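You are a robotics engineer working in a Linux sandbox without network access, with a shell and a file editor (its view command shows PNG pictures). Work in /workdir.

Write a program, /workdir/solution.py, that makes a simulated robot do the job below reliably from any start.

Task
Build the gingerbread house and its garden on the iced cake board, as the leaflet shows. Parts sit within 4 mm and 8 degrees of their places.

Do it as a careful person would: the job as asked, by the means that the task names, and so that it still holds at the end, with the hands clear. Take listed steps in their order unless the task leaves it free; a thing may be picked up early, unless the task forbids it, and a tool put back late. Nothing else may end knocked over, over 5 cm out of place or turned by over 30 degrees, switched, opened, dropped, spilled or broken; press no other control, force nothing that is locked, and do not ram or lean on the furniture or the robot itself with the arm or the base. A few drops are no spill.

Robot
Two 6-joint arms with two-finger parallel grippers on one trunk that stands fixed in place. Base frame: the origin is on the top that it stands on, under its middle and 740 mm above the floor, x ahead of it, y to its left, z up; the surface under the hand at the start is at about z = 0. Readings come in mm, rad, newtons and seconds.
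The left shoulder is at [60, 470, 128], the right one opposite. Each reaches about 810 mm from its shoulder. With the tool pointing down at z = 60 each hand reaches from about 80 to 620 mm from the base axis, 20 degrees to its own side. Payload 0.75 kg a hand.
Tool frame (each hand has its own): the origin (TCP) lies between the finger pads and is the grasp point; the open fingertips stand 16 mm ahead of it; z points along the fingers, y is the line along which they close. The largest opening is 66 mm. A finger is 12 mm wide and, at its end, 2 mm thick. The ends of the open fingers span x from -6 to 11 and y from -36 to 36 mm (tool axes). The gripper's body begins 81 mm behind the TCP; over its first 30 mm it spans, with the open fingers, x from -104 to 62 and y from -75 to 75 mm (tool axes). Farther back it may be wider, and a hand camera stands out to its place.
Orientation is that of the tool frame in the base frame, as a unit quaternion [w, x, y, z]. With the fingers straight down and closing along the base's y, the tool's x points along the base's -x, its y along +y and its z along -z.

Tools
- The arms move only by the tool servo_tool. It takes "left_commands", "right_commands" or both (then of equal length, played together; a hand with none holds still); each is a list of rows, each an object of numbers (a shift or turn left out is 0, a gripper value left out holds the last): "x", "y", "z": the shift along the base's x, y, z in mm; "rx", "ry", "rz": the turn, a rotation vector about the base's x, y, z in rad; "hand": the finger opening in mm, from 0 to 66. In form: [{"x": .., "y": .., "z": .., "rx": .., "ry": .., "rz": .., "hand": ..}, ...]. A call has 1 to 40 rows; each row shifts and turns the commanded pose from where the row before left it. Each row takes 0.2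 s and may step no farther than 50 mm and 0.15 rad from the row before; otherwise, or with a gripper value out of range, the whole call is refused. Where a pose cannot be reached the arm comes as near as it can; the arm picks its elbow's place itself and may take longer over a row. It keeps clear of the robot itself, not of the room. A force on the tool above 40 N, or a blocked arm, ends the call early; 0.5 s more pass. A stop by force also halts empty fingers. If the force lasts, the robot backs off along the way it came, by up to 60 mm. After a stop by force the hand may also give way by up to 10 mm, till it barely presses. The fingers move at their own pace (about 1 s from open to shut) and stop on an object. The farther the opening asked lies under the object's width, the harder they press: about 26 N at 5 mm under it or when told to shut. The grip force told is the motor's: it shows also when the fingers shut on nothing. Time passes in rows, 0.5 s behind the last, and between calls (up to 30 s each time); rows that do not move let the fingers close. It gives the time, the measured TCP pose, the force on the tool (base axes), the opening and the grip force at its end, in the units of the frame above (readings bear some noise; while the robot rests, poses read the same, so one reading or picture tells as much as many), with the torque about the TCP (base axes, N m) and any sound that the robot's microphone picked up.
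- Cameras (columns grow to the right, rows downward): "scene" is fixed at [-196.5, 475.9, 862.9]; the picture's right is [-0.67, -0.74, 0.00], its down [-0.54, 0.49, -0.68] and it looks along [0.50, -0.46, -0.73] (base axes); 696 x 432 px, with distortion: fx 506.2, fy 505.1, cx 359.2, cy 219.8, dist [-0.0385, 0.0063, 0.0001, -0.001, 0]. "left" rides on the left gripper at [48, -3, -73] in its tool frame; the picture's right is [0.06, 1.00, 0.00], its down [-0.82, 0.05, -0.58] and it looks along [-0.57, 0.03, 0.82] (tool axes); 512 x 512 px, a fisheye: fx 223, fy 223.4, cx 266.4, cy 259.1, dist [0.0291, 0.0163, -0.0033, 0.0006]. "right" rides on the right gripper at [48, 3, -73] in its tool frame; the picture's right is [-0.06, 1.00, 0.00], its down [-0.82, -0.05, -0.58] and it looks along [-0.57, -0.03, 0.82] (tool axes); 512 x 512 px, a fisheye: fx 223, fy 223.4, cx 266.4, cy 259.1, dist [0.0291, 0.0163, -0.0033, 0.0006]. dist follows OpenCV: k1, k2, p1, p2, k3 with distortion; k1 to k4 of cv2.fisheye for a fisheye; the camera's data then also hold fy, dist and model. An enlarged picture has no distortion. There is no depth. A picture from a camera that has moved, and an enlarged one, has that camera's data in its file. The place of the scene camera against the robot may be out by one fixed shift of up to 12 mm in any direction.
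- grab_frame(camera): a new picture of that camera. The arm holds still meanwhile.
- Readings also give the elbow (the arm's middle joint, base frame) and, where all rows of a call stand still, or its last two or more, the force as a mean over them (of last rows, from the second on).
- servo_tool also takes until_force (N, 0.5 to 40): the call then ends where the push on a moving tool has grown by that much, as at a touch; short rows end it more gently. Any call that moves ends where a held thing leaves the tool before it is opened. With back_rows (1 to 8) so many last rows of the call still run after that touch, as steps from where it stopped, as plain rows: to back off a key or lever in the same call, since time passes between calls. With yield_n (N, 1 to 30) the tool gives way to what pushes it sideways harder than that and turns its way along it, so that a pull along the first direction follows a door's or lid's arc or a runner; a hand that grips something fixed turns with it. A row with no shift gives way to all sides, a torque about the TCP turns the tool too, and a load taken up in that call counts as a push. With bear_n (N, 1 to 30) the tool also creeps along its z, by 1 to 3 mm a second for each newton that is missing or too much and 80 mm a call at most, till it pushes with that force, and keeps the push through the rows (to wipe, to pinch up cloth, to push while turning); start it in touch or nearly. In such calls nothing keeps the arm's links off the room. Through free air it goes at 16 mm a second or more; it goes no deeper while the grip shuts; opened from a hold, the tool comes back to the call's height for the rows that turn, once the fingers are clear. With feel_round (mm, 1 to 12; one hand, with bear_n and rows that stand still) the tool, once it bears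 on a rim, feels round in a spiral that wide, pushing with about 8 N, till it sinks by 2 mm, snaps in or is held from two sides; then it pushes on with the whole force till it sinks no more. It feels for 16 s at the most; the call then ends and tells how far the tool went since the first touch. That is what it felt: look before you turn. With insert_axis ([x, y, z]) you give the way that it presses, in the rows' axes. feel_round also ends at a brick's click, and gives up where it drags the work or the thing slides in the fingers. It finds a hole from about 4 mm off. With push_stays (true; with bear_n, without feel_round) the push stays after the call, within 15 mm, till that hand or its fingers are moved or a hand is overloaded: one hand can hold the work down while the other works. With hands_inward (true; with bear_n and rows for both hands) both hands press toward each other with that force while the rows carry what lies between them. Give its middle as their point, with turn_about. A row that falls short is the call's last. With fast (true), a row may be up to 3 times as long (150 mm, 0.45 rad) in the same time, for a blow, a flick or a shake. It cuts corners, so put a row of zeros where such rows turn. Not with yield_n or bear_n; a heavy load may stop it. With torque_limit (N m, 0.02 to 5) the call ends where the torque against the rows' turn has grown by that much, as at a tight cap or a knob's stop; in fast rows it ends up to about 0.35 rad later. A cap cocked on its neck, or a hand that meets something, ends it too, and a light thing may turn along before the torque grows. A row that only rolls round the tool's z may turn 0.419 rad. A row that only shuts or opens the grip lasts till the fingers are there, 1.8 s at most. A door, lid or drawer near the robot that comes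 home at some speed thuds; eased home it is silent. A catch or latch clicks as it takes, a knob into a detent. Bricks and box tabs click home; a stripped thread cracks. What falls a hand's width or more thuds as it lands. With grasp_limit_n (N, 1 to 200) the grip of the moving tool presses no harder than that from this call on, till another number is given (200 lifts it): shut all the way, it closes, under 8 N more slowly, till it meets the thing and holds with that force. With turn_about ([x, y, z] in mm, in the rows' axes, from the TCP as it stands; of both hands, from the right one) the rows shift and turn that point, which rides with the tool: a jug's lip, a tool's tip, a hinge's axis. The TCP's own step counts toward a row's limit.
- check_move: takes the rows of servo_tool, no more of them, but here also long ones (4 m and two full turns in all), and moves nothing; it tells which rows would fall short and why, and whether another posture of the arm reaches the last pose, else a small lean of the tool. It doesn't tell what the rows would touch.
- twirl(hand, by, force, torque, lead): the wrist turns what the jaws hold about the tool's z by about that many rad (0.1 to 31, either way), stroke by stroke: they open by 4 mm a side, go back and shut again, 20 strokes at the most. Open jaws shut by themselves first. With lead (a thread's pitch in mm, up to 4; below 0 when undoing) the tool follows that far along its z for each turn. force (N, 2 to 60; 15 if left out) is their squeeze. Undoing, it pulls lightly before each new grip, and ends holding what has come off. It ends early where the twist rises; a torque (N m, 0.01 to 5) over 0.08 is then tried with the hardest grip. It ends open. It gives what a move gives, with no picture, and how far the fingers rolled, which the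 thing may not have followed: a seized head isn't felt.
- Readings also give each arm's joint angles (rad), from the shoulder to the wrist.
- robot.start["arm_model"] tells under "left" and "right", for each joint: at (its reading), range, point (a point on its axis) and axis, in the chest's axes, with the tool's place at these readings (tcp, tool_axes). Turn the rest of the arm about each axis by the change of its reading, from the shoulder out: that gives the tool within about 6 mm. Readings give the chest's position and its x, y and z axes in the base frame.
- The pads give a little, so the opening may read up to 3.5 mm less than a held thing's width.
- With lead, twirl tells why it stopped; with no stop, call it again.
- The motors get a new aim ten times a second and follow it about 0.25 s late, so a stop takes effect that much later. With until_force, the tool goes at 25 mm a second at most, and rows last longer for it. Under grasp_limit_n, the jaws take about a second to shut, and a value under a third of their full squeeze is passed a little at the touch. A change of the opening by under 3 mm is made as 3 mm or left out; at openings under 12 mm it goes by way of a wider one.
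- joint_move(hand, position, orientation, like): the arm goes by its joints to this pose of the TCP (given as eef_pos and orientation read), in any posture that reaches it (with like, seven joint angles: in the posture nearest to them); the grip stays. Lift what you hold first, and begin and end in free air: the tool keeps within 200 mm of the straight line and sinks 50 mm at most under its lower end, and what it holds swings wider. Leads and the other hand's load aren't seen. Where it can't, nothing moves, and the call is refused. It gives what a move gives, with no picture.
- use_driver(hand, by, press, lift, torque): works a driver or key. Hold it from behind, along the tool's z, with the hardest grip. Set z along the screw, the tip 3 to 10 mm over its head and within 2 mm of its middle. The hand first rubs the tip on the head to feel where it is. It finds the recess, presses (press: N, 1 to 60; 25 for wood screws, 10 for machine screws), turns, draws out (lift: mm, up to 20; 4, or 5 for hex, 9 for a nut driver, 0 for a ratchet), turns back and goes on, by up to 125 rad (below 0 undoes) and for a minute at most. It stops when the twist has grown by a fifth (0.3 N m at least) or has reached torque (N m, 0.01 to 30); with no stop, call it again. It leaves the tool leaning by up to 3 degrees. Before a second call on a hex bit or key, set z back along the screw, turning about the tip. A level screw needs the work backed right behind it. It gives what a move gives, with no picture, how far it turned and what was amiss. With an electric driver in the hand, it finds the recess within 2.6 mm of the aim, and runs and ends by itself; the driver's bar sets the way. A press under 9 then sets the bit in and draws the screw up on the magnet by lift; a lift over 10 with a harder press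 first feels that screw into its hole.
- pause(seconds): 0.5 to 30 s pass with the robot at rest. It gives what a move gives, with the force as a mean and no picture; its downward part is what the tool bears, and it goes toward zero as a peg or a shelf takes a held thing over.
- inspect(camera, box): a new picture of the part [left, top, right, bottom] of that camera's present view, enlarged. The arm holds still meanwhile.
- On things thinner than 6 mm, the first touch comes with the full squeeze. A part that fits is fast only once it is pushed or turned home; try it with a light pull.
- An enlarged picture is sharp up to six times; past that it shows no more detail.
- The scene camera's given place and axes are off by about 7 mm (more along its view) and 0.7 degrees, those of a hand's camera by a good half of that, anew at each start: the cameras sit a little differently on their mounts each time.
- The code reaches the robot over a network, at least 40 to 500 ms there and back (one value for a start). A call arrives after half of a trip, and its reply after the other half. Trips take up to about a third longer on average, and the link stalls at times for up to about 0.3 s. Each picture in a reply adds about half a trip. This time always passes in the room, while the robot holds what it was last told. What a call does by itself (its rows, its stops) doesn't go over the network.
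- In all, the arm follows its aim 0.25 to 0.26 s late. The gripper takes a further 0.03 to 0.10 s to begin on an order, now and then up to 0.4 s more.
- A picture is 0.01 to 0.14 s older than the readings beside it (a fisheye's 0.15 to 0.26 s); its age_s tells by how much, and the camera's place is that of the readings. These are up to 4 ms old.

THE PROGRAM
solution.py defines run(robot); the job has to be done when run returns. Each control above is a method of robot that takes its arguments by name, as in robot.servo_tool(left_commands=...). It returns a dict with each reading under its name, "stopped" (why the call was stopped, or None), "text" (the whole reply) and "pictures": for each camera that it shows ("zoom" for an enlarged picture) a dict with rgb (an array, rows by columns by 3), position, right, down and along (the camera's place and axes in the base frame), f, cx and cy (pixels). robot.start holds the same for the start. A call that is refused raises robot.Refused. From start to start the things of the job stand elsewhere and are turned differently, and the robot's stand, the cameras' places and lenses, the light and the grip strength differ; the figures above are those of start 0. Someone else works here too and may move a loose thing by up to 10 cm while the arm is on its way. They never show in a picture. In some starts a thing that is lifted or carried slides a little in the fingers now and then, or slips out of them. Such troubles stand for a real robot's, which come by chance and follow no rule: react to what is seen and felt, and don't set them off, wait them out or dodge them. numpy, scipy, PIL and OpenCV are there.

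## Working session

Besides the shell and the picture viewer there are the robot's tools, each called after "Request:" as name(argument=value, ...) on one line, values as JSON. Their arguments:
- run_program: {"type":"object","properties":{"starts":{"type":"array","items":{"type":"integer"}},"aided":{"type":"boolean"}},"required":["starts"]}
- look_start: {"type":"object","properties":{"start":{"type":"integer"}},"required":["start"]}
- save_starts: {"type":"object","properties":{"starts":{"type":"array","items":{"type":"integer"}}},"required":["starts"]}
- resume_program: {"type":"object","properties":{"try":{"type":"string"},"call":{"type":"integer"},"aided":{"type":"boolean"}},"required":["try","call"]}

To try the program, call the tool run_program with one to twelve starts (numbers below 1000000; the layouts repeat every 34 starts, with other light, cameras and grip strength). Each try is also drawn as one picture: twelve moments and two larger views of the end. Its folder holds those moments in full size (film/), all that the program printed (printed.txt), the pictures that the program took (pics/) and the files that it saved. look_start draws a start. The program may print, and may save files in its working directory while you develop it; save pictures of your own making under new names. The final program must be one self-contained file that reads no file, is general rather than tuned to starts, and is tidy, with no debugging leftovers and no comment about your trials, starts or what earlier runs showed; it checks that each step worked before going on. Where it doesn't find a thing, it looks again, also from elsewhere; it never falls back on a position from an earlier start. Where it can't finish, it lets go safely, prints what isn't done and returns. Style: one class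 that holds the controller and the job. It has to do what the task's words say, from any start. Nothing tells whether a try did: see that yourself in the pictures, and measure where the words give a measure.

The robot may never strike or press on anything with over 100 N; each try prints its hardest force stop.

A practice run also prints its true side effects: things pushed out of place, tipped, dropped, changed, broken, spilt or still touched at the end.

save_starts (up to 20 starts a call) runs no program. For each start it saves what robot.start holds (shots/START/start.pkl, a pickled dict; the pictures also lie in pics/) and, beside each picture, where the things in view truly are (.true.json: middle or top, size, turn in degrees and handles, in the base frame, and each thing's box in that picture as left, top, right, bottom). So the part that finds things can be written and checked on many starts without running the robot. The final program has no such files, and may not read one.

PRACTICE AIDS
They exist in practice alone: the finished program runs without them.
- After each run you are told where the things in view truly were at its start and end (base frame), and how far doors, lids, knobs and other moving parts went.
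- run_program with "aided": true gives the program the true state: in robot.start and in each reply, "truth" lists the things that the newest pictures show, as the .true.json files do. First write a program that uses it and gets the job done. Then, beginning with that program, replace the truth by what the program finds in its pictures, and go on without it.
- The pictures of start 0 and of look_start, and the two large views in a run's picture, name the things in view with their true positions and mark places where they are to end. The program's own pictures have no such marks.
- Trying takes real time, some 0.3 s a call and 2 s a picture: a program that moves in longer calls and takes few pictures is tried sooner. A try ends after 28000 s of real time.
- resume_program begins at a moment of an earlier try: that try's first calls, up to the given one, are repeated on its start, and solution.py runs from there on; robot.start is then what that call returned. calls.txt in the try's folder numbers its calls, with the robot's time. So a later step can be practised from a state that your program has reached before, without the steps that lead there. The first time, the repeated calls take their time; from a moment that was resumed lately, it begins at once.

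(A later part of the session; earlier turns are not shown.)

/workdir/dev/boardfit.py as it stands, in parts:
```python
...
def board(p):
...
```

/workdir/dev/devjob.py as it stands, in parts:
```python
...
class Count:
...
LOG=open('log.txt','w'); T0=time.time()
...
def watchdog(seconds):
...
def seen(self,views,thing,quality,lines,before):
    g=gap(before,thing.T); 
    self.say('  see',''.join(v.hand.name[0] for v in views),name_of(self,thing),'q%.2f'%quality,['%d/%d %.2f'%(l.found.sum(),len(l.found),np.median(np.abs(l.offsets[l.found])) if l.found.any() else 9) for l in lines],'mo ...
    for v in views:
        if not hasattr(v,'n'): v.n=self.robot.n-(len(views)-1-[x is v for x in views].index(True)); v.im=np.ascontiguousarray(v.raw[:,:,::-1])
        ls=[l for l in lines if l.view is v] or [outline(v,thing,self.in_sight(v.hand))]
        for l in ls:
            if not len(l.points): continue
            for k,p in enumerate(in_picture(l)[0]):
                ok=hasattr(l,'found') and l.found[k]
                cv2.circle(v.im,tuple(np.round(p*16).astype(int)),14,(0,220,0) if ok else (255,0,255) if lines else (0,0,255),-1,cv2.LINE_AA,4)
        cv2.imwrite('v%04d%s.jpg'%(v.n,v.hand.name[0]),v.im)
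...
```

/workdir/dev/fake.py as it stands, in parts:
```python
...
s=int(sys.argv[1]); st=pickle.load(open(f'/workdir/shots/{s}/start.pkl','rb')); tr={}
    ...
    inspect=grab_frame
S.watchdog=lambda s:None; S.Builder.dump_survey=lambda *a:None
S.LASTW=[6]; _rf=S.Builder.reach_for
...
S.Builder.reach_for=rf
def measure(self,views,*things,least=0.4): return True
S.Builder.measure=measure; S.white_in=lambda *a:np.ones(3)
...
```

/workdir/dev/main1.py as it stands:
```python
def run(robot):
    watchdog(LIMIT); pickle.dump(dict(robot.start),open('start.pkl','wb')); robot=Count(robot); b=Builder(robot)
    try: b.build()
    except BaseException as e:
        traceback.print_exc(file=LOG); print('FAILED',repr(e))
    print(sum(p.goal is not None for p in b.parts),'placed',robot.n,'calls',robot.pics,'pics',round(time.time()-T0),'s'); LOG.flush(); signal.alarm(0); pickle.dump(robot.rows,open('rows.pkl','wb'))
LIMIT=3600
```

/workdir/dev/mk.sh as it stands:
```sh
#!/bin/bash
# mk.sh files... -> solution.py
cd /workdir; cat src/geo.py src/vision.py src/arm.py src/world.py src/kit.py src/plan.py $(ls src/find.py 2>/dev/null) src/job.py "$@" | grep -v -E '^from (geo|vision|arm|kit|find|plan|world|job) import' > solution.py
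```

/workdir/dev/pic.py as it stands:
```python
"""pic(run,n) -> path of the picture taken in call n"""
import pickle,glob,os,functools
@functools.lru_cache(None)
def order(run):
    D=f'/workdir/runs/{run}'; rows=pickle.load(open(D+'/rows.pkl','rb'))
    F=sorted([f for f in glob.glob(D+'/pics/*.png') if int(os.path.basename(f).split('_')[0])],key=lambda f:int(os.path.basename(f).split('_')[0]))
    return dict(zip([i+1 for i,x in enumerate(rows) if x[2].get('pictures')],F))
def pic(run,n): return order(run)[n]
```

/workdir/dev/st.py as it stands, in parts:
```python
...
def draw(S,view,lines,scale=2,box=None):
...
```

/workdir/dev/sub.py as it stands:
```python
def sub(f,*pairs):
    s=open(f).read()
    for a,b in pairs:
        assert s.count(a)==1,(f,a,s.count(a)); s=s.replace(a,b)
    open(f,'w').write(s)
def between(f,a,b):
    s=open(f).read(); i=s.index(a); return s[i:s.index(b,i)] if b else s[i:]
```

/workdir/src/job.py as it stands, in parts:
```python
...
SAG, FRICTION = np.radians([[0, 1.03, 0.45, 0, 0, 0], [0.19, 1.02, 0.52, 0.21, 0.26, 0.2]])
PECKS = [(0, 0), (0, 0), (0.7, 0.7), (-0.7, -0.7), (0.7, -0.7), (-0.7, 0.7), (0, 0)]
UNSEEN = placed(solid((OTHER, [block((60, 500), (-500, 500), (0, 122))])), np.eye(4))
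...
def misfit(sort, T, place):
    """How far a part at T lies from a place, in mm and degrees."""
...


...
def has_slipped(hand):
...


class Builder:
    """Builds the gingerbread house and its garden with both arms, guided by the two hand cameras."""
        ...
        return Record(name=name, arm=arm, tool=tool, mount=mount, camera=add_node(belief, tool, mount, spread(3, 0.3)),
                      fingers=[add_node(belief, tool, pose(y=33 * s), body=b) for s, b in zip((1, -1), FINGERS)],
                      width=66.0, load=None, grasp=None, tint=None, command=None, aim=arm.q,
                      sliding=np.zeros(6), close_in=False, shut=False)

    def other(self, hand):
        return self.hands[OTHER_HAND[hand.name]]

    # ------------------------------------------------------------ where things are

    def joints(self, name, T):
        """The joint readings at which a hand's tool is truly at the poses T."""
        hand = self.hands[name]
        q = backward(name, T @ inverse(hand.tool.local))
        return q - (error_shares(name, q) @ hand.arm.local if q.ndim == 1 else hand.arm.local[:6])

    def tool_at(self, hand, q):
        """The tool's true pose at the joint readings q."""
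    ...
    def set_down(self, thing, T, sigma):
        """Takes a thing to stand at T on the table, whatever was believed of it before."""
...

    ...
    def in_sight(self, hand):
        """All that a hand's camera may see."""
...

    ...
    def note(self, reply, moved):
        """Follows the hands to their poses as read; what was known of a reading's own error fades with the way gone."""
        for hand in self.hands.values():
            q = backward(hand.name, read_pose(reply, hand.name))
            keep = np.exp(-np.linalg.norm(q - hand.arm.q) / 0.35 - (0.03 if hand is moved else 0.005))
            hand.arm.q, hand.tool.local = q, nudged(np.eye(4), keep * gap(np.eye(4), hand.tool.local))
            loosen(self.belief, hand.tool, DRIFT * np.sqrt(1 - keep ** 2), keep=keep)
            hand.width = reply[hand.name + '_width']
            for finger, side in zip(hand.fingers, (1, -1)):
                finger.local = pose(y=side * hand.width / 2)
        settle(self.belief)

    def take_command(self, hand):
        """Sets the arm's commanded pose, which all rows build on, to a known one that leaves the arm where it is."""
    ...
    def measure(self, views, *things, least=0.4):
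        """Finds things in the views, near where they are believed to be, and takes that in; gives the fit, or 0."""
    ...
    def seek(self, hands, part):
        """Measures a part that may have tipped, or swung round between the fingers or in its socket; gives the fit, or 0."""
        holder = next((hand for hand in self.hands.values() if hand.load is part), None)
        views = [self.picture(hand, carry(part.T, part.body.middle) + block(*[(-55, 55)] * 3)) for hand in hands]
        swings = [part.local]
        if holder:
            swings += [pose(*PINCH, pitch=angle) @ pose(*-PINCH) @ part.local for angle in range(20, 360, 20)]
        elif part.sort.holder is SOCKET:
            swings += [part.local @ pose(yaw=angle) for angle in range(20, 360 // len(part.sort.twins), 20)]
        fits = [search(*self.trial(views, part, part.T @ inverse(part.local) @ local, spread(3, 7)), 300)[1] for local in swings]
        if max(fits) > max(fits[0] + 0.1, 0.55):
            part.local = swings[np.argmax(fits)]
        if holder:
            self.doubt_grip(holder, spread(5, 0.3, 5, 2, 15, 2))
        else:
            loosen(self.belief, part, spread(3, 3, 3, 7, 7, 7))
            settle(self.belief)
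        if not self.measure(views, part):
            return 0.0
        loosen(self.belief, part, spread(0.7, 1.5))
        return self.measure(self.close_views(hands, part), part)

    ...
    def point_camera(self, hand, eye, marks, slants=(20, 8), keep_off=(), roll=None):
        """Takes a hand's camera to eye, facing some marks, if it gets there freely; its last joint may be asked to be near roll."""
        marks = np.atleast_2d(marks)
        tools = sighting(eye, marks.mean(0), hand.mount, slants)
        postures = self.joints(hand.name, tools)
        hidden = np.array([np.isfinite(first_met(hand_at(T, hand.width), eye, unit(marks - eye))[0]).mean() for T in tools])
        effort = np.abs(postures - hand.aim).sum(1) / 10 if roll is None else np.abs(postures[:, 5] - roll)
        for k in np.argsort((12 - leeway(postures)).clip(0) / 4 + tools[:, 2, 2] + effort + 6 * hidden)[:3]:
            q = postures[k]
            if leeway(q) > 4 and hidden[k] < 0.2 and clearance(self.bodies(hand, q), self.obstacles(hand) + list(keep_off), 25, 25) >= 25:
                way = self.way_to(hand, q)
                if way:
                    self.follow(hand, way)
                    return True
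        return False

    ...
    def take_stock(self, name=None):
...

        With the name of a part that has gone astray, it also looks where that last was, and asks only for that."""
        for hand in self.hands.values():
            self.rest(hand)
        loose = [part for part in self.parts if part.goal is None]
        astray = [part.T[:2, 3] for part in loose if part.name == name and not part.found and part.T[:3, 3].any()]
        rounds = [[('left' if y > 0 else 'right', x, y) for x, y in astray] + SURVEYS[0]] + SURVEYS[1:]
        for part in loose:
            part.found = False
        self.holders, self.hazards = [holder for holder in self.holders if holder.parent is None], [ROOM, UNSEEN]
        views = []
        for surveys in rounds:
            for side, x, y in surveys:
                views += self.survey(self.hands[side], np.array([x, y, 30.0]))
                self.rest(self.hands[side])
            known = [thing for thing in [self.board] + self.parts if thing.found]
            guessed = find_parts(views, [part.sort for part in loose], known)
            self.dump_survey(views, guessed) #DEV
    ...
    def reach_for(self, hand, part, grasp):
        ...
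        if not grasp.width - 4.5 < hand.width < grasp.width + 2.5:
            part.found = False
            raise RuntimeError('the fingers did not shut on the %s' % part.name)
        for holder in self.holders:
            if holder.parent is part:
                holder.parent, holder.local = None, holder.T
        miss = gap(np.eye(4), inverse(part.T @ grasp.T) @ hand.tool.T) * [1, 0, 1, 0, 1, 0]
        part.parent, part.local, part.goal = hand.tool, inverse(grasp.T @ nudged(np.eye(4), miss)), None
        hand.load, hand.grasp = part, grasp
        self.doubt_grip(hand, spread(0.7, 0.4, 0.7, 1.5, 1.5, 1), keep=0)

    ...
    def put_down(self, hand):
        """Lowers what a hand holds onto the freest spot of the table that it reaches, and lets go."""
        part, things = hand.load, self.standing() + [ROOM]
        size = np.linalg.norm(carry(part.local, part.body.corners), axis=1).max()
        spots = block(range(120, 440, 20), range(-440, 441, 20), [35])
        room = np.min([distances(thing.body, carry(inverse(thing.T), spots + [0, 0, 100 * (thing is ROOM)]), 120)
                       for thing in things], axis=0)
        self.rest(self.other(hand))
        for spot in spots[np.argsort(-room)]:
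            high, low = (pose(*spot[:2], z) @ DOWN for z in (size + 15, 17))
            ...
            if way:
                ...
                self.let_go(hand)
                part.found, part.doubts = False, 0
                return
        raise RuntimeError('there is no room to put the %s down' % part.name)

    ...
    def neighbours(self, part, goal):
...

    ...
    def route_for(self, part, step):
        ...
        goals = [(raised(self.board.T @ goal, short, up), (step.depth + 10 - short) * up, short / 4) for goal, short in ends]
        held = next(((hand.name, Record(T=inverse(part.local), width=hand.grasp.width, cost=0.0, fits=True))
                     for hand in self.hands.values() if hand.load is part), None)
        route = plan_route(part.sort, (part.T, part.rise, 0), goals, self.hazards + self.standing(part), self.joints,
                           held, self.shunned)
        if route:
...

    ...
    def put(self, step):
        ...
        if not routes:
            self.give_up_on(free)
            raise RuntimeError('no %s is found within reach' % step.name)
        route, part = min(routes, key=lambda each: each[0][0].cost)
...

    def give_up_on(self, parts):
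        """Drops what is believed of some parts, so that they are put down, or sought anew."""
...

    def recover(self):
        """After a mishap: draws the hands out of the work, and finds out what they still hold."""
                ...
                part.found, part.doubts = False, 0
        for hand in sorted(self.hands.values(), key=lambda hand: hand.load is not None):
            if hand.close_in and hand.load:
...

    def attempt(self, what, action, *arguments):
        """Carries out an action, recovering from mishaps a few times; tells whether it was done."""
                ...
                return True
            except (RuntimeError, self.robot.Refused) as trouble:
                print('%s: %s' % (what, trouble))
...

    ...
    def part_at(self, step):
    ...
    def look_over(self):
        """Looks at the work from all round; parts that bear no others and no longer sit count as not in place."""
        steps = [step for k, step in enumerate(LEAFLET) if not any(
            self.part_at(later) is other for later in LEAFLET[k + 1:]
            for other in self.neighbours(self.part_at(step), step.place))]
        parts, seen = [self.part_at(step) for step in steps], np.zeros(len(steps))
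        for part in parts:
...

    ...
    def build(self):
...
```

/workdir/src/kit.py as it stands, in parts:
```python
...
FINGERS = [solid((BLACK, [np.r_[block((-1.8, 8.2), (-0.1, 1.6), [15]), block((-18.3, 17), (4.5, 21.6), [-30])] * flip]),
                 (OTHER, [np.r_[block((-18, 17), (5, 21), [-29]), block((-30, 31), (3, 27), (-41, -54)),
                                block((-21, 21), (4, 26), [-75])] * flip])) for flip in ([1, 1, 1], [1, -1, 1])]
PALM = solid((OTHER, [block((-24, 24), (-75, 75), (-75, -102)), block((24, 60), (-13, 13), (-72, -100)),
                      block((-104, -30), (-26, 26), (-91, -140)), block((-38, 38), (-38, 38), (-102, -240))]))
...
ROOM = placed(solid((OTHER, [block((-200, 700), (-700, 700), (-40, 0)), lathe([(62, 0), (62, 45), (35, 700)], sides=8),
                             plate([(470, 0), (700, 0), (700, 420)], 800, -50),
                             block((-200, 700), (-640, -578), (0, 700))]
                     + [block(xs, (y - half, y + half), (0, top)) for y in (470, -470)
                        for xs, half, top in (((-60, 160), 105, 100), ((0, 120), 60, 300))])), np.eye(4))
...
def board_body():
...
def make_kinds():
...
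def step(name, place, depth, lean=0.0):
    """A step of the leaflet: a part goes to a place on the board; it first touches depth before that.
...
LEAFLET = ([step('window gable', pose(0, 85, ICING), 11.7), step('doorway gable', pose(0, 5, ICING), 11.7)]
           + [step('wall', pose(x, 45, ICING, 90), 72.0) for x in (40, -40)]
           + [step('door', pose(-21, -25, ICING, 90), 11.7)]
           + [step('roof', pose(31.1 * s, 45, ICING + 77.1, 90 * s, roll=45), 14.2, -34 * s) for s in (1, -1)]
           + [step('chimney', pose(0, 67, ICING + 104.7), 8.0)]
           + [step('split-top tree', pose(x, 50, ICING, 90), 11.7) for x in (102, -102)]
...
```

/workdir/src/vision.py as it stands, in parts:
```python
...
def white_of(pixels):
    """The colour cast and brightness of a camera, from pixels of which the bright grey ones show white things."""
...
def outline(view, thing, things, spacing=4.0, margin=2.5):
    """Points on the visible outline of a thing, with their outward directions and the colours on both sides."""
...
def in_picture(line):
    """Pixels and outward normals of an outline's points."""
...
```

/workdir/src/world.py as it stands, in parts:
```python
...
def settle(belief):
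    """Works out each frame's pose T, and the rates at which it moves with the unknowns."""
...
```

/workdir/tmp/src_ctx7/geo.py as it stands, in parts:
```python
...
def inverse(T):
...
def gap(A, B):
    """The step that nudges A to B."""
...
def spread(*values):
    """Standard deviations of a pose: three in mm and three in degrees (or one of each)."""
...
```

```bash
cd /workdir && python3 - <<'E'
import sys; sys.path.insert(0,'dev')
from sub import *
f='src/job.py'
sub(f,
("    # ------------------------------------------------------------ where things are\n",'''    def holder_of(self, part):
        return next((hand for hand in self.hands.values() if hand.load is part), None)

    # ------------------------------------------------------------ where things are
'''),
("        holder = next((hand for hand in self.hands.values() if hand.load is part), None)\n","        holder = self.holder_of(part)\n"),
('''        held = next(((hand.name, Record(T=inverse(part.local), width=hand.grasp.width, cost=0.0, fits=True))
                     for hand in self.hands.values() if hand.load is part), None)
''','''        hand = self.holder_of(part)
        held = hand and (hand.name, Record(T=inverse(part.local), width=hand.grasp.width, cost=0.0, fits=True))
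'''),
('''        if not part.found or any(hand.load is part for hand in self.hands.values()) or \\
                misfit(part.sort, inverse(self.board.T) @ part.T, step.place)[0] > 9:
''','''        if not part.found or self.holder_of(part) or misfit(part.sort, inverse(self.board.T) @ part.T, step.place)[0] > 9:
'''),
("            self.give_up_on(free)\n","            for part in free:\n                part.found, part.doubts = False, 2\n"),
(between(f,"    def give_up_on(","    def recover("),""),
(between(f,"        for hand in self.hands.values():\n            part = hand.load\n","        for hand in sorted(self.hands.values(), key=lambda hand: hand.load is not None)"),
'''        for hand in self.hands.values():
            if hand.load and (hand.load.parent is not hand.tool or has_slipped(hand)):
                hand.close_in |= hand.load.parent is not hand.tool
                hand.load.body, hand.load = hand.load.sort.body, None
        for part in self.parts:
            if self.holder_of(part):
                part.found = True
            elif part.parent and not (part.parent is self.board and part.found):
                self.set_down(part, part.T, spread(5, 5))
                part.found = False
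'''),
("                part.found, part.doubts = False, 0\n                return","                part.found = False\n                return"),
("        hand.load, hand.grasp = part, grasp\n","        hand.load, hand.grasp, part.doubts = part, grasp, 0\n"),
('''        steps = [step for k, step in enumerate(LEAFLET) if not any(
            self.part_at(later) is other for later in LEAFLET[k + 1:]
            for other in self.neighbours(self.part_at(step), step.place))]
''','''        steps = [step for step in LEAFLET if step.name not in BEARING and self.part_at(step)]
'''),
("            except (RuntimeError, self.robot.Refused) as trouble:","            except Exception as trouble:"),
("PECKS = [","BEARING = ('window gable', 'doorway gable', 'wall', 'roof', 'split-top tree')\nPECKS = ["),
)
open('dev/devjob.py','a').write('''
import io
def known_of(b):
    K={id(b.robot):('robot',),id(ROOM):('g','ROOM'),id(UNSEEN):('g','UNSEEN'),id(PALM):('g','PALM'),id(b.kinds):('kinds',),id(b.board.body):('board',),id(FINGERS[0]):('f',0),id(FINGERS[1]):('f',1)}
    for n,k in b.kinds.items(): K[id(k)]=('sort',n); K[id(k.body)]=('body',n); K[id(k.holder)]=('holder',n)
    K.pop(id(None),None)
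    for v in b.belief.views:
        for a in ('raw','rgb','masks','im'):
            if hasattr(v,a): K[id(getattr(v,a))]=('none',)
    for t in b.belief.nodes: K[id(t.rates)]=('none',)
    return K
def snap(b,name):
    K=known_of(b)
    class P(pickle.Pickler):
        def persistent_id(s,o): return K.get(id(o))
    os.makedirs('snap',exist_ok=True)
    with open('snap/%s.pkl'%name,'wb') as f: P(f).dump(dict(b.__dict__))
_pic=Builder.picture
def picture(self,hand,points=None):
    v=_pic(self,hand,points); v.n=self.robot.n; v.tint=white_of(v.raw) if hand.tint is None else hand.tint; snap(self,'%04d'%v.n); return v
Builder.picture=picture
''')
sub('dev/devjob.py',("        if not hasattr(v,'n'): v.n=self.robot.n-(len(views)-1-[x is v for x in views].index(True)); v.im=","        if getattr(v,'im',None) is None: v.im="))
open('dev/main1.py','w').write('''def run(robot):
    watchdog(LIMIT); pickle.dump(dict(robot.start),open('start.pkl','wb')); robot=Count(robot); b=Builder(robot)
    if ONLY: b.do_steps=None; del b.do_steps; Builder.do_steps=lambda s:all([s.part_at(x) or s.attempt(x.name,s.put,x) for x in LEAFLET if x.name in ONLY])
    try: b.build()
    except BaseException as e:
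        traceback.print_exc(file=LOG); print('FAILED',repr(e))
    import resource
    print(sum(p.goal is not None for p in b.parts),'placed',robot.n,'calls',robot.pics,'pics',round(time.time()-T0),'s',resource.getrusage(0).ru_maxrss//1024,'MB'); LOG.flush(); signal.alarm(0); pickle.dump(robot.rows,open('rows.pkl','wb'))
LIMIT=4000
ONLY=None
'''.replace("b.do_steps=None; del b.do_steps; ",""))
open('dev/snap.py','w').write('''"""b=load(run,n): the Builder just after the picture of call n, with today's code; draw(b,views,things,out)"""
import sys,pickle,glob,os,functools,types
sys.path[:0]=['/workdir/src','/workdir/dev']
from job import *
import job
from pic import pic
np.set_printoptions(precision=2,suppress=True,linewidth=200,legacy='1.25')
KINDS=make_kinds(); BOARD=board_body()
def raw(run,n): return cv2.imread(pic(run,n))[:,:,::-1].copy()
def load(run,n):
    class U(pickle.Unpickler):
        def persistent_load(s,k):
            return {'robot':lambda:None,'g':lambda:getattr(job,k[1]),'kinds':lambda:KINDS,'board':lambda:BOARD,'f':lambda:FINGERS[k[1]],'sort':lambda:KINDS[k[1]],
                    'body':lambda:KINDS[k[1]].body,'holder':lambda:KINDS[k[1]].holder,'none':lambda:None}[k[0]]()
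    b=Builder.__new__(Builder); b.__dict__.update(U(open(f'/workdir/runs/{run}/snap/{n:04d}.pkl','rb')).load())
    b.robot=Record(n=n,last={},start=pickle.load(open(f'/workdir/runs/{run}/start.pkl','rb')))
    for v in b.belief.views: v.raw=raw(run,v.n); v.rgb=v.raw.astype(np.float32)/np.float32(v.tint); v.masks={}
    settle(b.belief); return b
Builder.say=lambda s,*a:None
def seen(s,views,thing,quality,lines,before): s.last=(quality,lines,gap(before,thing.T))
Builder.seen=seen
def views(b,k=2): return sorted(b.belief.views,key=lambda v:v.n)[-k:]
def overlay(b,v,things,lines=()):
    im=np.ascontiguousarray(v.raw[:,:,::-1])
    for l in [l for l in lines if l.view is v] or [outline(v,t,b.in_sight(v.hand)) for t in things]:
        if not len(l.points): continue
        for k,p in enumerate(in_picture(l)[0]):
            ok=hasattr(l,'found') and l.found[k]
            cv2.circle(im,tuple(np.round(p*16).astype(int)),14,(0,220,0) if ok else (255,0,255),-1,cv2.LINE_AA,4)
    return im
sys.path.insert(0,'/workdir/tmp')
from montage import montage
''')
sub('dev/fake.py',("def measure(self,views,*things,least=0.4): return True","def measure(self,views,*things,least=0.4): return 0.9"),("S.watchdog=lambda s:None;","S.snap=lambda *a:None; S.lead=lambda *a:(0,0); S.watchdog=lambda s:None;"))
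E
dev/mk.sh dev/devjob.py dev/main1.py && (timeout 280 python3 dev/fake.py 2 270 2>&1 | tail -5 & timeout 280 python3 dev/fake.py 9 270 2>&1 | tail -5; wait); grep -E "TROUBLE|OVER|EXAM" tmp/fake2/log.txt | head -20
```

```text
getting ready: the board is not to be seen
getting ready: the board is not to be seen
getting ready: the board is not to be seen
Not in place: window gable, doorway gable, wall, wall, door, roof, roof, chimney, split-top tree, split-top tree, pointed tree, pointed tree, fence, fence, lollipop, cane, cane.
0 placed 4 calls 0 pics 1 s 97 MB
getting ready: the board is not to be seen
getting ready: the board is not to be seen
getting ready: the board is not to be seen
Not in place: window gable, doorway gable, wall, wall, door, roof, roof, chimney, split-top tree, split-top tree, pointed tree, pointed tree, fence, fence, lollipop, cane, cane.
0 placed 4 calls 0 pics 1 s 97 MB
[4 0s] TROUBLE getting ready the board is not to be seen
[4 0s] TROUBLE getting ready the board is not to be seen
[4 0s] TROUBLE getting ready the board is not to be seen
[4 0s] TROUBLE getting ready the board is not to be seen
[4 0s] TROUBLE getting ready the board is not to be seen
[4 0s] TROUBLE getting ready the board is not to be seen
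```

```bash
cd /workdir && sed -i 's/first_met(hand_at(T, hand.width), eye/first_met(hand_at(T, hand.width)[:2], eye/' src/job.py && dev/mk.sh dev/devjob.py dev/main1.py && (timeout 280 python3 dev/fake.py 2 270 2>&1 | tail -5 & timeout 280 python3 dev/fake.py 9 270 2>&1 | tail -5; wait); grep -E "TROUBLE|OVER|EXAM" tmp/fake2/log.txt | head -20
```

```text
The house and its garden are built.
17 placed 947 calls 251 pics 78 s 221 MB
The house and its garden are built.
17 placed 938 calls 249 pics 88 s 222 MB
[946 77s] OVER door fit 3.60 miss 0.08 mm 0.29 deg
[946 77s] OVER chimney fit 3.60 miss 1.14 mm 0.13 deg
[946 77s] OVER pointed tree fit 3.60 miss 0.24 mm 0.27 deg
[946 77s] OVER pointed tree fit 3.60 miss 0.27 mm 0.29 deg
[946 77s] OVER fence fit 3.60 miss 0.06 mm 0.29 deg
[946 77s] OVER fence fit 3.60 miss 0.06 mm 0.29 deg
[946 77s] OVER lollipop fit 3.60 miss 0.15 mm 0.29 deg
[946 77s] OVER cane fit 3.60 miss 0.15 mm 0.28 deg
[946 77s] OVER cane fit 3.60 miss 0.16 mm 0.29 deg
```

```bash
cd /workdir && cat > dev/opt.sh <<'E'
#!/bin/bash
# opt.sh "python settings" -> solution.py with the dev hooks
cd /workdir; echo "$1" > tmp/opt.py; dev/mk.sh dev/devjob.py dev/main1.py tmp/opt.py
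E
chmod +x dev/opt.sh; dev/opt.sh "LIMIT=1300; ONLY=('lollipop','cane')"
(for i in $(seq 1 60); do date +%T; free -m | sed -n 2p; ps -eo pcpu,rss,args --sort=-rss | head -4 | cut -c1-120; sleep 20; done > tmp/monitor.txt 2>&1 &)
```

```text
(no output)
```

Request:
run_program(starts=[44,45,46,47,48,49,50,51], aided=true)

```text
start 44: the program ran to its end; ended at 981 s after 398 calls; force stops 0; side effects: none; picture: runs/017_start44/film.png
truly, at the start (base frame, mm): iced cake board middle [298.0, 0.0, 15.0], turned -89.0 degrees; doorway gable middle [425.0, 392.0, 64.0], turned -90.0 degrees; gingerbread wall middle [360.0, 392.0, 40.0], turned -90.0 degrees; gingerbread roof middle [245.0, 392.0, 22.0], turned -90.0 degrees; window gable middle [425.0, 248.0, 64.0], turned -90.0 degrees; gingerbread wall middle [360.0, 248.0, 40.0], turned -90.0 degrees; gingerbread roof middle [184.0, 253.0, 22.0], turned 28.0 degrees; split-top tree biscuit middle [360.0, -205.0, 41.0], turned -90.0 degrees; pointed tree biscuit middle [425.0, -205.0, 46.0], turned -90.0 degrees; gingerbread fence middle [285.0, -208.0, 27.0], turned -90.0 degrees; candy cane middle [360.0, -397.0, 46.0], turned -90.0 degrees; split-top tree biscuit middle [360.0, -295.0, 41.0], turned -90.0 degrees; pointed tree biscuit middle [425.0, -295.0, 46.0], turned -90.0 degrees; gingerbread fence middle [285.0, -303.0, 27.0], turned -90.0 degrees; candy cane middle [425.0, -397.0, 46.0], turned -90.0 degrees; chocolate door biscuit middle [215.0, -205.0, 32.0], turned -90.0 degrees
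truly, at the end (base frame, mm): iced cake board middle [298.0, 1.0, 15.0], turned -89.0 degrees; doorway gable middle [425.0, 392.0, 64.0], turned -90.0 degrees; gingerbread wall middle [360.0, 392.0, 40.0], turned -90.0 degrees; gingerbread roof middle [245.0, 392.0, 22.0], turned -90.0 degrees; window gable middle [425.0, 248.0, 64.0], turned -90.0 degrees; gingerbread wall middle [360.0, 248.0, 40.0], turned -90.0 degrees; gingerbread roof middle [184.0, 253.0, 22.0], turned 28.0 degrees; split-top tree biscuit middle [364.0, -214.0, 41.0], turned -91.0 degrees; pointed tree biscuit middle [429.0, -216.0, 46.0], turned -91.0 degrees; gingerbread fence middle [289.0, -215.0, 27.0], turned -91.0 degrees; candy cane middle [199.0, 37.0, 50.0], turned 93.0 degrees; split-top tree biscuit middle [363.0, -301.0, 41.0], turned -91.0 degrees; pointed tree biscuit middle [428.0, -301.0, 46.0], turned -91.0 degrees; gingerbread fence middle [288.0, -296.0, 27.0], turned -91.0 degrees; candy cane middle [201.0, -40.0, 50.0], turned -90.0 degrees; chocolate door biscuit middle [219.0, -217.0, 32.0], turned -91.0 degrees
cane: the cane is not where it was
cane: the cane is not where it was
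cane: the cane does not sit in its place
Not in place: window gable, doorway gable, wall, wall, door, roof, roof, chimney, split-top tree, split-top tree, pointed tree, pointed tree, fence, fence.
3 placed 398 calls 163 pics 907 s 446 MB

start 45: the program ran to its end; ended at 1048 s after 469 calls; force stops 0; side effects: none; picture: runs/017_start45/film.png
truly, at the start (base frame, mm): iced cake board middle [299.0, 18.0, 15.0], turned -88.0 degrees; doorway gable middle [425.0, 392.0, 64.0], turned -90.0 degrees; gingerbread wall middle [360.0, 392.0, 40.0], turned -90.0 degrees; gingerbread roof middle [300.0, 405.0, 22.0], turned 92.0 degrees; window gable middle [425.0, 248.0, 64.0], turned -90.0 degrees; gingerbread wall middle [360.0, 248.0, 40.0], turned -90.0 degrees; gingerbread roof middle [161.0, 328.0, 21.0], turned -152.0 degrees; split-top tree biscuit middle [356.0, -198.0, 41.0], turned -89.0 degrees; pointed tree biscuit middle [421.0, -197.0, 46.0], turned -89.0 degrees; gingerbread fence middle [281.0, -203.0, 27.0], turned -89.0 degrees; candy cane middle [360.0, -390.0, 46.0], turned -89.0 degrees; split-top tree biscuit middle [358.0, -288.0, 41.0], turned -89.0 degrees; pointed tree biscuit middle [423.0, -287.0, 46.0], turned -89.0 degrees; gingerbread fence middle [283.0, -297.0, 27.0], turned -89.0 degrees; candy cane middle [425.0, -388.0, 46.0], turned -89.0 degrees; chocolate door biscuit middle [211.0, -201.0, 32.0], turned -89.0 degrees
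truly, at the end (base frame, mm): iced cake board middle [300.0, 18.0, 15.0], turned -88.0 degrees; doorway gable middle [425.0, 392.0, 64.0], turned -90.0 degrees; gingerbread wall middle [360.0, 392.0, 40.0], turned -90.0 degrees; gingerbread roof middle [300.0, 405.0, 22.0], turned 92.0 degrees; window gable middle [425.0, 248.0, 64.0], turned -90.0 degrees; gingerbread wall middle [360.0, 248.0, 40.0], turned -90.0 degrees; gingerbread roof middle [161.0, 328.0, 21.0], turned -152.0 degrees; split-top tree biscuit middle [356.0, -198.0, 41.0], turned -89.0 degrees; pointed tree biscuit middle [421.0, -197.0, 46.0], turned -89.0 degrees; gingerbread fence middle [281.0, -203.0, 27.0], turned -89.0 degrees; candy cane middle [203.0, -24.0, 50.0], turned -88.0 degrees; split-top tree biscuit middle [358.0, -288.0, 41.0], turned -89.0 degrees; pointed tree biscuit middle [423.0, -287.0, 46.0], turned -89.0 degrees; gingerbread fence middle [283.0, -298.0, 27.0], turned -89.0 degrees; candy cane middle [201.0, 54.0, 50.0], turned 91.0 degrees; chocolate door biscuit middle [211.0, -201.0, 32.0], turned -89.0 degrees
cane: the cane is not where it was
Not in place: window gable, doorway gable, wall, wall, door, roof, roof, chimney, split-top tree, split-top tree, pointed tree, pointed tree, fence, fence.
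3 placed 469 calls 178 pics 975 s 436 MB

start 46: the program ran to its end; ended at 760 s after 330 calls; force stops 0; side effects: none; picture: runs/017_start46/film.png
truly, at the start (base frame, mm): iced cake board middle [310.0, -36.0, 15.0], turned -92.0 degrees; doorway gable middle [429.0, 350.0, 64.0], turned -88.0 degrees; gingerbread wall middle [364.0, 348.0, 40.0], turned -88.0 degrees; gingerbread roof middle [202.0, 353.0, 22.0], turned 28.0 degrees; window gable middle [435.0, 206.0, 64.0], turned -88.0 degrees; gingerbread wall middle [370.0, 204.0, 40.0], turned -88.0 degrees; gingerbread roof middle [175.0, 197.0, 22.0], turned 149.0 degrees; split-top tree biscuit middle [360.0, -255.0, 41.0], turned -90.0 degrees; pointed tree biscuit middle [425.0, -255.0, 46.0], turned -90.0 degrees; gingerbread fence middle [285.0, -258.0, 27.0], turned -90.0 degrees; candy cane middle [360.0, -447.0, 46.0], turned -90.0 degrees; split-top tree biscuit middle [360.0, -345.0, 41.0], turned -90.0 degrees; pointed tree biscuit middle [425.0, -345.0, 46.0], turned -90.0 degrees; gingerbread fence middle [285.0, -353.0, 27.0], turned -90.0 degrees; candy cane middle [425.0, -447.0, 46.0], turned -90.0 degrees; chocolate door biscuit middle [215.0, -255.0, 32.0], turned -90.0 degrees
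truly, at the end (base frame, mm): iced cake board middle [310.0, -36.0, 15.0], turned -92.0 degrees; doorway gable middle [429.0, 350.0, 64.0], turned -88.0 degrees; gingerbread wall middle [364.0, 348.0, 40.0], turned -88.0 degrees; gingerbread roof middle [202.0, 353.0, 22.0], turned 28.0 degrees; window gable middle [435.0, 206.0, 64.0], turned -88.0 degrees; gingerbread wall middle [370.0, 204.0, 40.0], turned -88.0 degrees; gingerbread roof middle [175.0, 197.0, 22.0], turned 149.0 degrees; split-top tree biscuit middle [360.0, -255.0, 41.0], turned -90.0 degrees; pointed tree biscuit middle [425.0, -255.0, 46.0], turned -90.0 degrees; gingerbread fence middle [285.0, -258.0, 27.0], turned -90.0 degrees; candy cane middle [212.0, 6.0, 50.0], turned 91.0 degrees; split-top tree biscuit middle [360.0, -345.0, 41.0], turned -90.0 degrees; pointed tree biscuit middle [425.0, -345.0, 46.0], turned -90.0 degrees; gingerbread fence middle [285.0, -353.0, 27.0], turned -90.0 degrees; candy cane middle [211.0, -71.0, 50.0], turned -90.0 degrees; chocolate door biscuit middle [215.0, -255.0, 32.0], turned -90.0 degrees
cane: the cane is not where it was
cane: the cane does not sit in its place
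Not in place: window gable, doorway gable, wall, wall, door, roof, roof, chimney, split-top tree, split-top tree, pointed tree, pointed tree, fence, fence.
3 placed 330 calls 144 pics 753 s 432 MB

start 47: the program ran to its end; ended at 423 s after 196 calls; force stops 0; side effects: none; picture: runs/017_start47/film.png
truly, at the start (base frame, mm): iced cake board middle [263.0, 6.0, 15.0], turned -167.0 degrees; doorway gable middle [425.0, 411.0, 64.0], turned -90.0 degrees; gingerbread wall middle [360.0, 411.0, 40.0], turned -90.0 degrees; gingerbread roof middle [245.0, 411.0, 22.0], turned -90.0 degrees; window gable middle [425.0, 267.0, 64.0], turned -90.0 degrees; gingerbread wall middle [360.0, 267.0, 40.0], turned -90.0 degrees; gingerbread roof middle [207.0, 258.0, 22.0], turned 104.0 degrees; split-top tree biscuit middle [360.0, -205.0, 41.0], turned -90.0 degrees; pointed tree biscuit middle [425.0, -205.0, 46.0], turned -90.0 degrees; gingerbread fence middle [285.0, -208.0, 27.0], turned -90.0 degrees; candy cane middle [360.0, -397.0, 46.0], turned -90.0 degrees; split-top tree biscuit middle [360.0, -295.0, 41.0], turned -90.0 degrees; pointed tree biscuit middle [425.0, -295.0, 46.0], turned -90.0 degrees; gingerbread fence middle [285.0, -303.0, 27.0], turned -90.0 degrees; candy cane middle [425.0, -397.0, 46.0], turned -90.0 degrees; chocolate door biscuit middle [215.0, -205.0, 32.0], turned -90.0 degrees
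truly, at the end (base frame, mm): iced cake board middle [263.0, 7.0, 15.0], turned -167.0 degrees; doorway gable middle [425.0, 411.0, 64.0], turned -90.0 degrees; gingerbread wall middle [360.0, 411.0, 40.0], turned -90.0 degrees; gingerbread roof middle [245.0, 411.0, 22.0], turned -90.0 degrees; window gable middle [425.0, 267.0, 64.0], turned -90.0 degrees; gingerbread wall middle [360.0, 267.0, 40.0], turned -90.0 degrees; gingerbread roof middle [207.0, 258.0, 22.0], turned 104.0 degrees; split-top tree biscuit middle [359.0, -205.0, 41.0], turned -90.0 degrees; pointed tree biscuit middle [424.0, -206.0, 46.0], turned -90.0 degrees; gingerbread fence middle [284.0, -208.0, 27.0], turned -90.0 degrees; candy cane middle [203.0, 94.0, 50.0], turned -166.0 degrees; split-top tree biscuit middle [358.0, -295.0, 41.0], turned -90.0 degrees; pointed tree biscuit middle [423.0, -296.0, 46.0], turned -90.0 degrees; candy cane middle [423.0, -397.0, 46.0], turned -90.0 degrees; chocolate door biscuit middle [214.0, -204.0, 32.0], turned -90.0 degrees; lollipop middle [164.0, 25.0, 48.0], turned 14.0 degrees
cane: no free way for the right hand
cane: no free way for the right hand
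cane: no free way for the right hand
cane: no free way for the right hand
cane: no free way for the right hand
cane: no free way for the right hand
clearing the hands: no free way for the right hand
clearing the hands: no free way for the right hand
clearing the hands: no free way for the right hand
clearing the hands: no free way for the right hand
clearing the hands: no free way for the right hand
clearing the hands: no free way for the right hand
Not in place: window gable, doorway gable, wall, wall, door, roof, roof, chimney, split-top tree, split-top tree, pointed tree, pointed tree, fence, fence, cane.
2 placed 196 calls 62 pics 429 s 345 MB

start 48: the program ran to its end; ended at 624 s after 272 calls; force stops 0; side effects: none; picture: runs/017_start48/film.png
truly, at the start (base frame, mm): iced cake board middle [300.0, 4.0, 15.0], turned -92.0 degrees; doorway gable middle [425.0, 392.0, 64.0], turned -90.0 degrees; gingerbread wall middle [360.0, 392.0, 40.0], turned -90.0 degrees; gingerbread roof middle [271.0, 404.0, 22.0], turned 25.0 degrees; window gable middle [425.0, 248.0, 64.0], turned -90.0 degrees; gingerbread wall middle [360.0, 248.0, 40.0], turned -90.0 degrees; gingerbread roof middle [267.0, 247.0, 22.0], turned 40.0 degrees; split-top tree biscuit middle [360.0, -205.0, 41.0], turned -90.0 degrees; pointed tree biscuit middle [425.0, -205.0, 46.0], turned -90.0 degrees; gingerbread fence middle [285.0, -208.0, 27.0], turned -90.0 degrees; candy cane middle [360.0, -397.0, 46.0], turned -90.0 degrees; split-top tree biscuit middle [360.0, -295.0, 41.0], turned -90.0 degrees; pointed tree biscuit middle [425.0, -295.0, 46.0], turned -90.0 degrees; gingerbread fence middle [285.0, -303.0, 27.0], turned -90.0 degrees; candy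 cane middle [425.0, -397.0, 46.0], turned -90.0 degrees; chocolate door biscuit middle [215.0, -205.0, 32.0], turned -90.0 degrees
truly, at the end (base frame, mm): iced cake board middle [300.0, 4.0, 15.0], turned -92.0 degrees; doorway gable middle [425.0, 392.0, 64.0], turned -90.0 degrees; gingerbread wall middle [360.0, 392.0, 40.0], turned -90.0 degrees; gingerbread roof middle [271.0, 404.0, 22.0], turned 25.0 degrees; window gable middle [425.0, 248.0, 64.0], turned -90.0 degrees; gingerbread wall middle [360.0, 248.0, 40.0], turned -90.0 degrees; gingerbread roof middle [267.0, 247.0, 22.0], turned 40.0 degrees; split-top tree biscuit middle [360.0, -205.0, 41.0], turned -90.0 degrees; pointed tree biscuit middle [425.0, -205.0, 46.0], turned -90.0 degrees; gingerbread fence middle [285.0, -208.0, 27.0], turned -90.0 degrees; candy cane middle [199.0, -31.0, 50.0], turned -95.0 degrees; split-top tree biscuit middle [360.0, -295.0, 41.0], turned -90.0 degrees; pointed tree biscuit middle [425.0, -295.0, 46.0], turned -90.0 degrees; gingerbread fence middle [285.0, -303.0, 27.0], turned -90.0 degrees; candy cane middle [204.0, 47.0, 50.0], turned 88.0 degrees; chocolate door biscuit middle [215.0, -205.0, 32.0], turned -90.0 degrees
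Not in place: window gable, doorway gable, wall, wall, door, roof, roof, chimney, split-top tree, split-top tree, pointed tree, pointed tree, fence, fence.
3 placed 272 calls 95 pics 618 s 346 MB

start 49: the program ran to its end; ended at 584 s after 279 calls; force stops 0; side effects: none; picture: runs/017_start49/film.png
truly, at the start (base frame, mm): iced cake board middle [319.0, 3.0, 15.0], turned -89.0 degrees; doorway gable middle [429.0, 397.0, 64.0], turned -89.0 degrees; gingerbread wall middle [364.0, 396.0, 40.0], turned -89.0 degrees; gingerbread roof middle [239.0, 362.0, 22.0], turned -13.0 degrees; window gable middle [430.0, 253.0, 64.0], turned -89.0 degrees; gingerbread wall middle [365.0, 252.0, 40.0], turned -89.0 degrees; gingerbread roof middle [168.0, 219.0, 21.0], turned 171.0 degrees; split-top tree biscuit middle [360.0, -205.0, 41.0], turned -90.0 degrees; pointed tree biscuit middle [425.0, -205.0, 46.0], turned -90.0 degrees; gingerbread fence middle [285.0, -208.0, 27.0], turned -90.0 degrees; candy cane middle [360.0, -397.0, 46.0], turned -90.0 degrees; split-top tree biscuit middle [360.0, -295.0, 41.0], turned -90.0 degrees; pointed tree biscuit middle [425.0, -295.0, 46.0], turned -90.0 degrees; gingerbread fence middle [285.0, -303.0, 27.0], turned -90.0 degrees; candy cane middle [425.0, -397.0, 46.0], turned -90.0 degrees; chocolate door biscuit middle [215.0, -205.0, 32.0], turned -90.0 degrees
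truly, at the end (base frame, mm): iced cake board middle [319.0, 3.0, 15.0], turned -89.0 degrees; doorway gable middle [429.0, 397.0, 64.0], turned -89.0 degrees; gingerbread roof middle [239.0, 362.0, 22.0], turned -13.0 degrees; window gable middle [430.0, 253.0, 64.0], turned -89.0 degrees; gingerbread wall middle [365.0, 252.0, 40.0], turned -89.0 degrees; gingerbread roof middle [168.0, 219.0, 21.0], turned 171.0 degrees; split-top tree biscuit middle [360.0, -205.0, 41.0], turned -90.0 degrees; pointed tree biscuit middle [425.0, -205.0, 46.0], turned -90.0 degrees; gingerbread fence middle [285.0, -208.0, 27.0], turned -90.0 degrees; candy cane middle [222.0, -37.0, 50.0], turned -89.0 degrees; split-top tree biscuit middle [360.0, -295.0, 41.0], turned -90.0 degrees; pointed tree biscuit middle [425.0, -295.0, 46.0], turned -90.0 degrees; gingerbread fence middle [285.0, -303.0, 27.0], turned -90.0 degrees; candy cane middle [221.0, 40.0, 50.0], turned 90.0 degrees; chocolate door biscuit middle [215.0, -205.0, 32.0], turned -90.0 degrees; lollipop middle [281.0, -90.0, 48.0], turned -90.0 degrees
Not in place: window gable, doorway gable, wall, wall, door, roof, roof, chimney, split-top tree, split-top tree, pointed tree, pointed tree, fence, fence.
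3 placed 279 calls 109 pics 588 s 337 MB

start 50: the program ran to its end; ended at 761 s after 391 calls; force stops 0; side effects: none; picture: runs/017_start50/film.png
truly, at the start (base frame, mm): iced cake board middle [274.0, 18.0, 15.0], turned 5.0 degrees; doorway gable middle [425.0, 392.0, 64.0], turned -90.0 degrees; gingerbread wall middle [360.0, 392.0, 40.0], turned -90.0 degrees; gingerbread roof middle [245.0, 414.0, 22.0], turned -113.0 degrees; window gable middle [425.0, 248.0, 64.0], turned -90.0 degrees; gingerbread wall middle [360.0, 248.0, 40.0], turned -90.0 degrees; gingerbread roof middle [269.0, 260.0, 22.0], turned -147.0 degrees; split-top tree biscuit middle [360.0, -205.0, 41.0], turned -90.0 degrees; pointed tree biscuit middle [425.0, -205.0, 46.0], turned -90.0 degrees; gingerbread fence middle [285.0, -208.0, 27.0], turned -90.0 degrees; candy cane middle [360.0, -397.0, 46.0], turned -90.0 degrees; split-top tree biscuit middle [360.0, -295.0, 41.0], turned -90.0 degrees; pointed tree biscuit middle [425.0, -295.0, 46.0], turned -90.0 degrees; gingerbread fence middle [285.0, -303.0, 27.0], turned -90.0 degrees; candy cane middle [425.0, -397.0, 46.0], turned -90.0 degrees; chocolate door biscuit middle [215.0, -205.0, 32.0], turned -90.0 degrees
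truly, at the end (base frame, mm): iced cake board middle [275.0, 18.0, 15.0], turned 6.0 degrees; doorway gable middle [425.0, 392.0, 64.0], turned -90.0 degrees; gingerbread wall middle [360.0, 392.0, 40.0], turned -90.0 degrees; gingerbread roof middle [245.0, 414.0, 22.0], turned -113.0 degrees; window gable middle [425.0, 248.0, 64.0], turned -90.0 degrees; gingerbread wall middle [360.0, 248.0, 40.0], turned -90.0 degrees; gingerbread roof middle [269.0, 260.0, 22.0], turned -147.0 degrees; split-top tree biscuit middle [360.0, -205.0, 41.0], turned -90.0 degrees; pointed tree biscuit middle [425.0, -206.0, 46.0], turned -90.0 degrees; gingerbread fence middle [285.0, -208.0, 27.0], turned -90.0 degrees; candy cane middle [246.0, -84.0, 50.0], turned -170.0 degrees; split-top tree biscuit middle [359.0, -295.0, 41.0], turned -90.0 degrees; pointed tree biscuit middle [424.0, -295.0, 46.0], turned -90.0 degrees; gingerbread fence middle [284.0, -303.0, 27.0], turned -90.0 degrees; candy cane middle [323.0, -75.0, 50.0], turned 5.0 degrees; chocolate door biscuit middle [215.0, -205.0, 32.0], turned -90.0 degrees
cane: the cane has swung round in the hand
Not in place: window gable, doorway gable, wall, wall, door, roof, roof, chimney, split-top tree, split-top tree, pointed tree, pointed tree, fence, fence.
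3 placed 391 calls 153 pics 807 s 357 MB

start 51: the program ran to its end; ended at 765 s after 403 calls; force stops 0; side effects: none; picture: runs/017_start51/film.png
truly, at the start (base frame, mm): iced cake board middle [266.0, -40.0, 15.0], turned -15.0 degrees; doorway gable middle [433.0, 354.0, 64.0], turned -91.0 degrees; gingerbread wall middle [368.0, 355.0, 40.0], turned -91.0 degrees; gingerbread roof middle [194.0, 364.0, 22.0], turned 74.0 degrees; window gable middle [431.0, 210.0, 64.0], turned -91.0 degrees; gingerbread wall middle [366.0, 211.0, 40.0], turned -91.0 degrees; gingerbread roof middle [195.0, 191.0, 22.0], turned 173.0 degrees; split-top tree biscuit middle [360.0, -255.0, 41.0], turned -90.0 degrees; pointed tree biscuit middle [425.0, -255.0, 46.0], turned -90.0 degrees; gingerbread fence middle [285.0, -258.0, 27.0], turned -90.0 degrees; candy cane middle [360.0, -447.0, 46.0], turned -90.0 degrees; split-top tree biscuit middle [360.0, -345.0, 41.0], turned -90.0 degrees; pointed tree biscuit middle [425.0, -345.0, 46.0], turned -90.0 degrees; gingerbread fence middle [285.0, -353.0, 27.0], turned -90.0 degrees; candy cane middle [425.0, -447.0, 46.0], turned -90.0 degrees; chocolate door biscuit middle [215.0, -255.0, 32.0], turned -90.0 degrees
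truly, at the end (base frame, mm): iced cake board middle [267.0, -41.0, 15.0], turned -15.0 degrees; doorway gable middle [433.0, 354.0, 64.0], turned -91.0 degrees; gingerbread wall middle [368.0, 355.0, 40.0], turned -91.0 degrees; gingerbread roof middle [194.0, 364.0, 22.0], turned 74.0 degrees; window gable middle [431.0, 210.0, 64.0], turned -91.0 degrees; gingerbread wall middle [366.0, 211.0, 40.0], turned -91.0 degrees; gingerbread roof middle [195.0, 191.0, 22.0], turned 173.0 degrees; split-top tree biscuit middle [361.0, -255.0, 41.0], turned -89.0 degrees; pointed tree biscuit middle [426.0, -254.0, 46.0], turned -89.0 degrees; gingerbread fence middle [286.0, -259.0, 27.0], turned -89.0 degrees; candy cane middle [204.0, -127.0, 50.0], turned 168.0 degrees; split-top tree biscuit middle [362.0, -345.0, 41.0], turned -89.0 degrees; pointed tree biscuit middle [427.0, -344.0, 46.0], turned -89.0 degrees; gingerbread fence middle [287.0, -354.0, 27.0], turned -90.0 degrees; candy cane middle [279.0, -145.0, 50.0], turned -16.0 degrees; chocolate door biscuit middle [216.0, -256.0, 32.0], turned -89.0 degrees
Not in place: window gable, doorway gable, wall, wall, door, roof, roof, chimney, split-top tree, split-top tree, pointed tree, pointed tree, fence, fence.
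3 placed 403 calls 163 pics 806 s 345 MB
```

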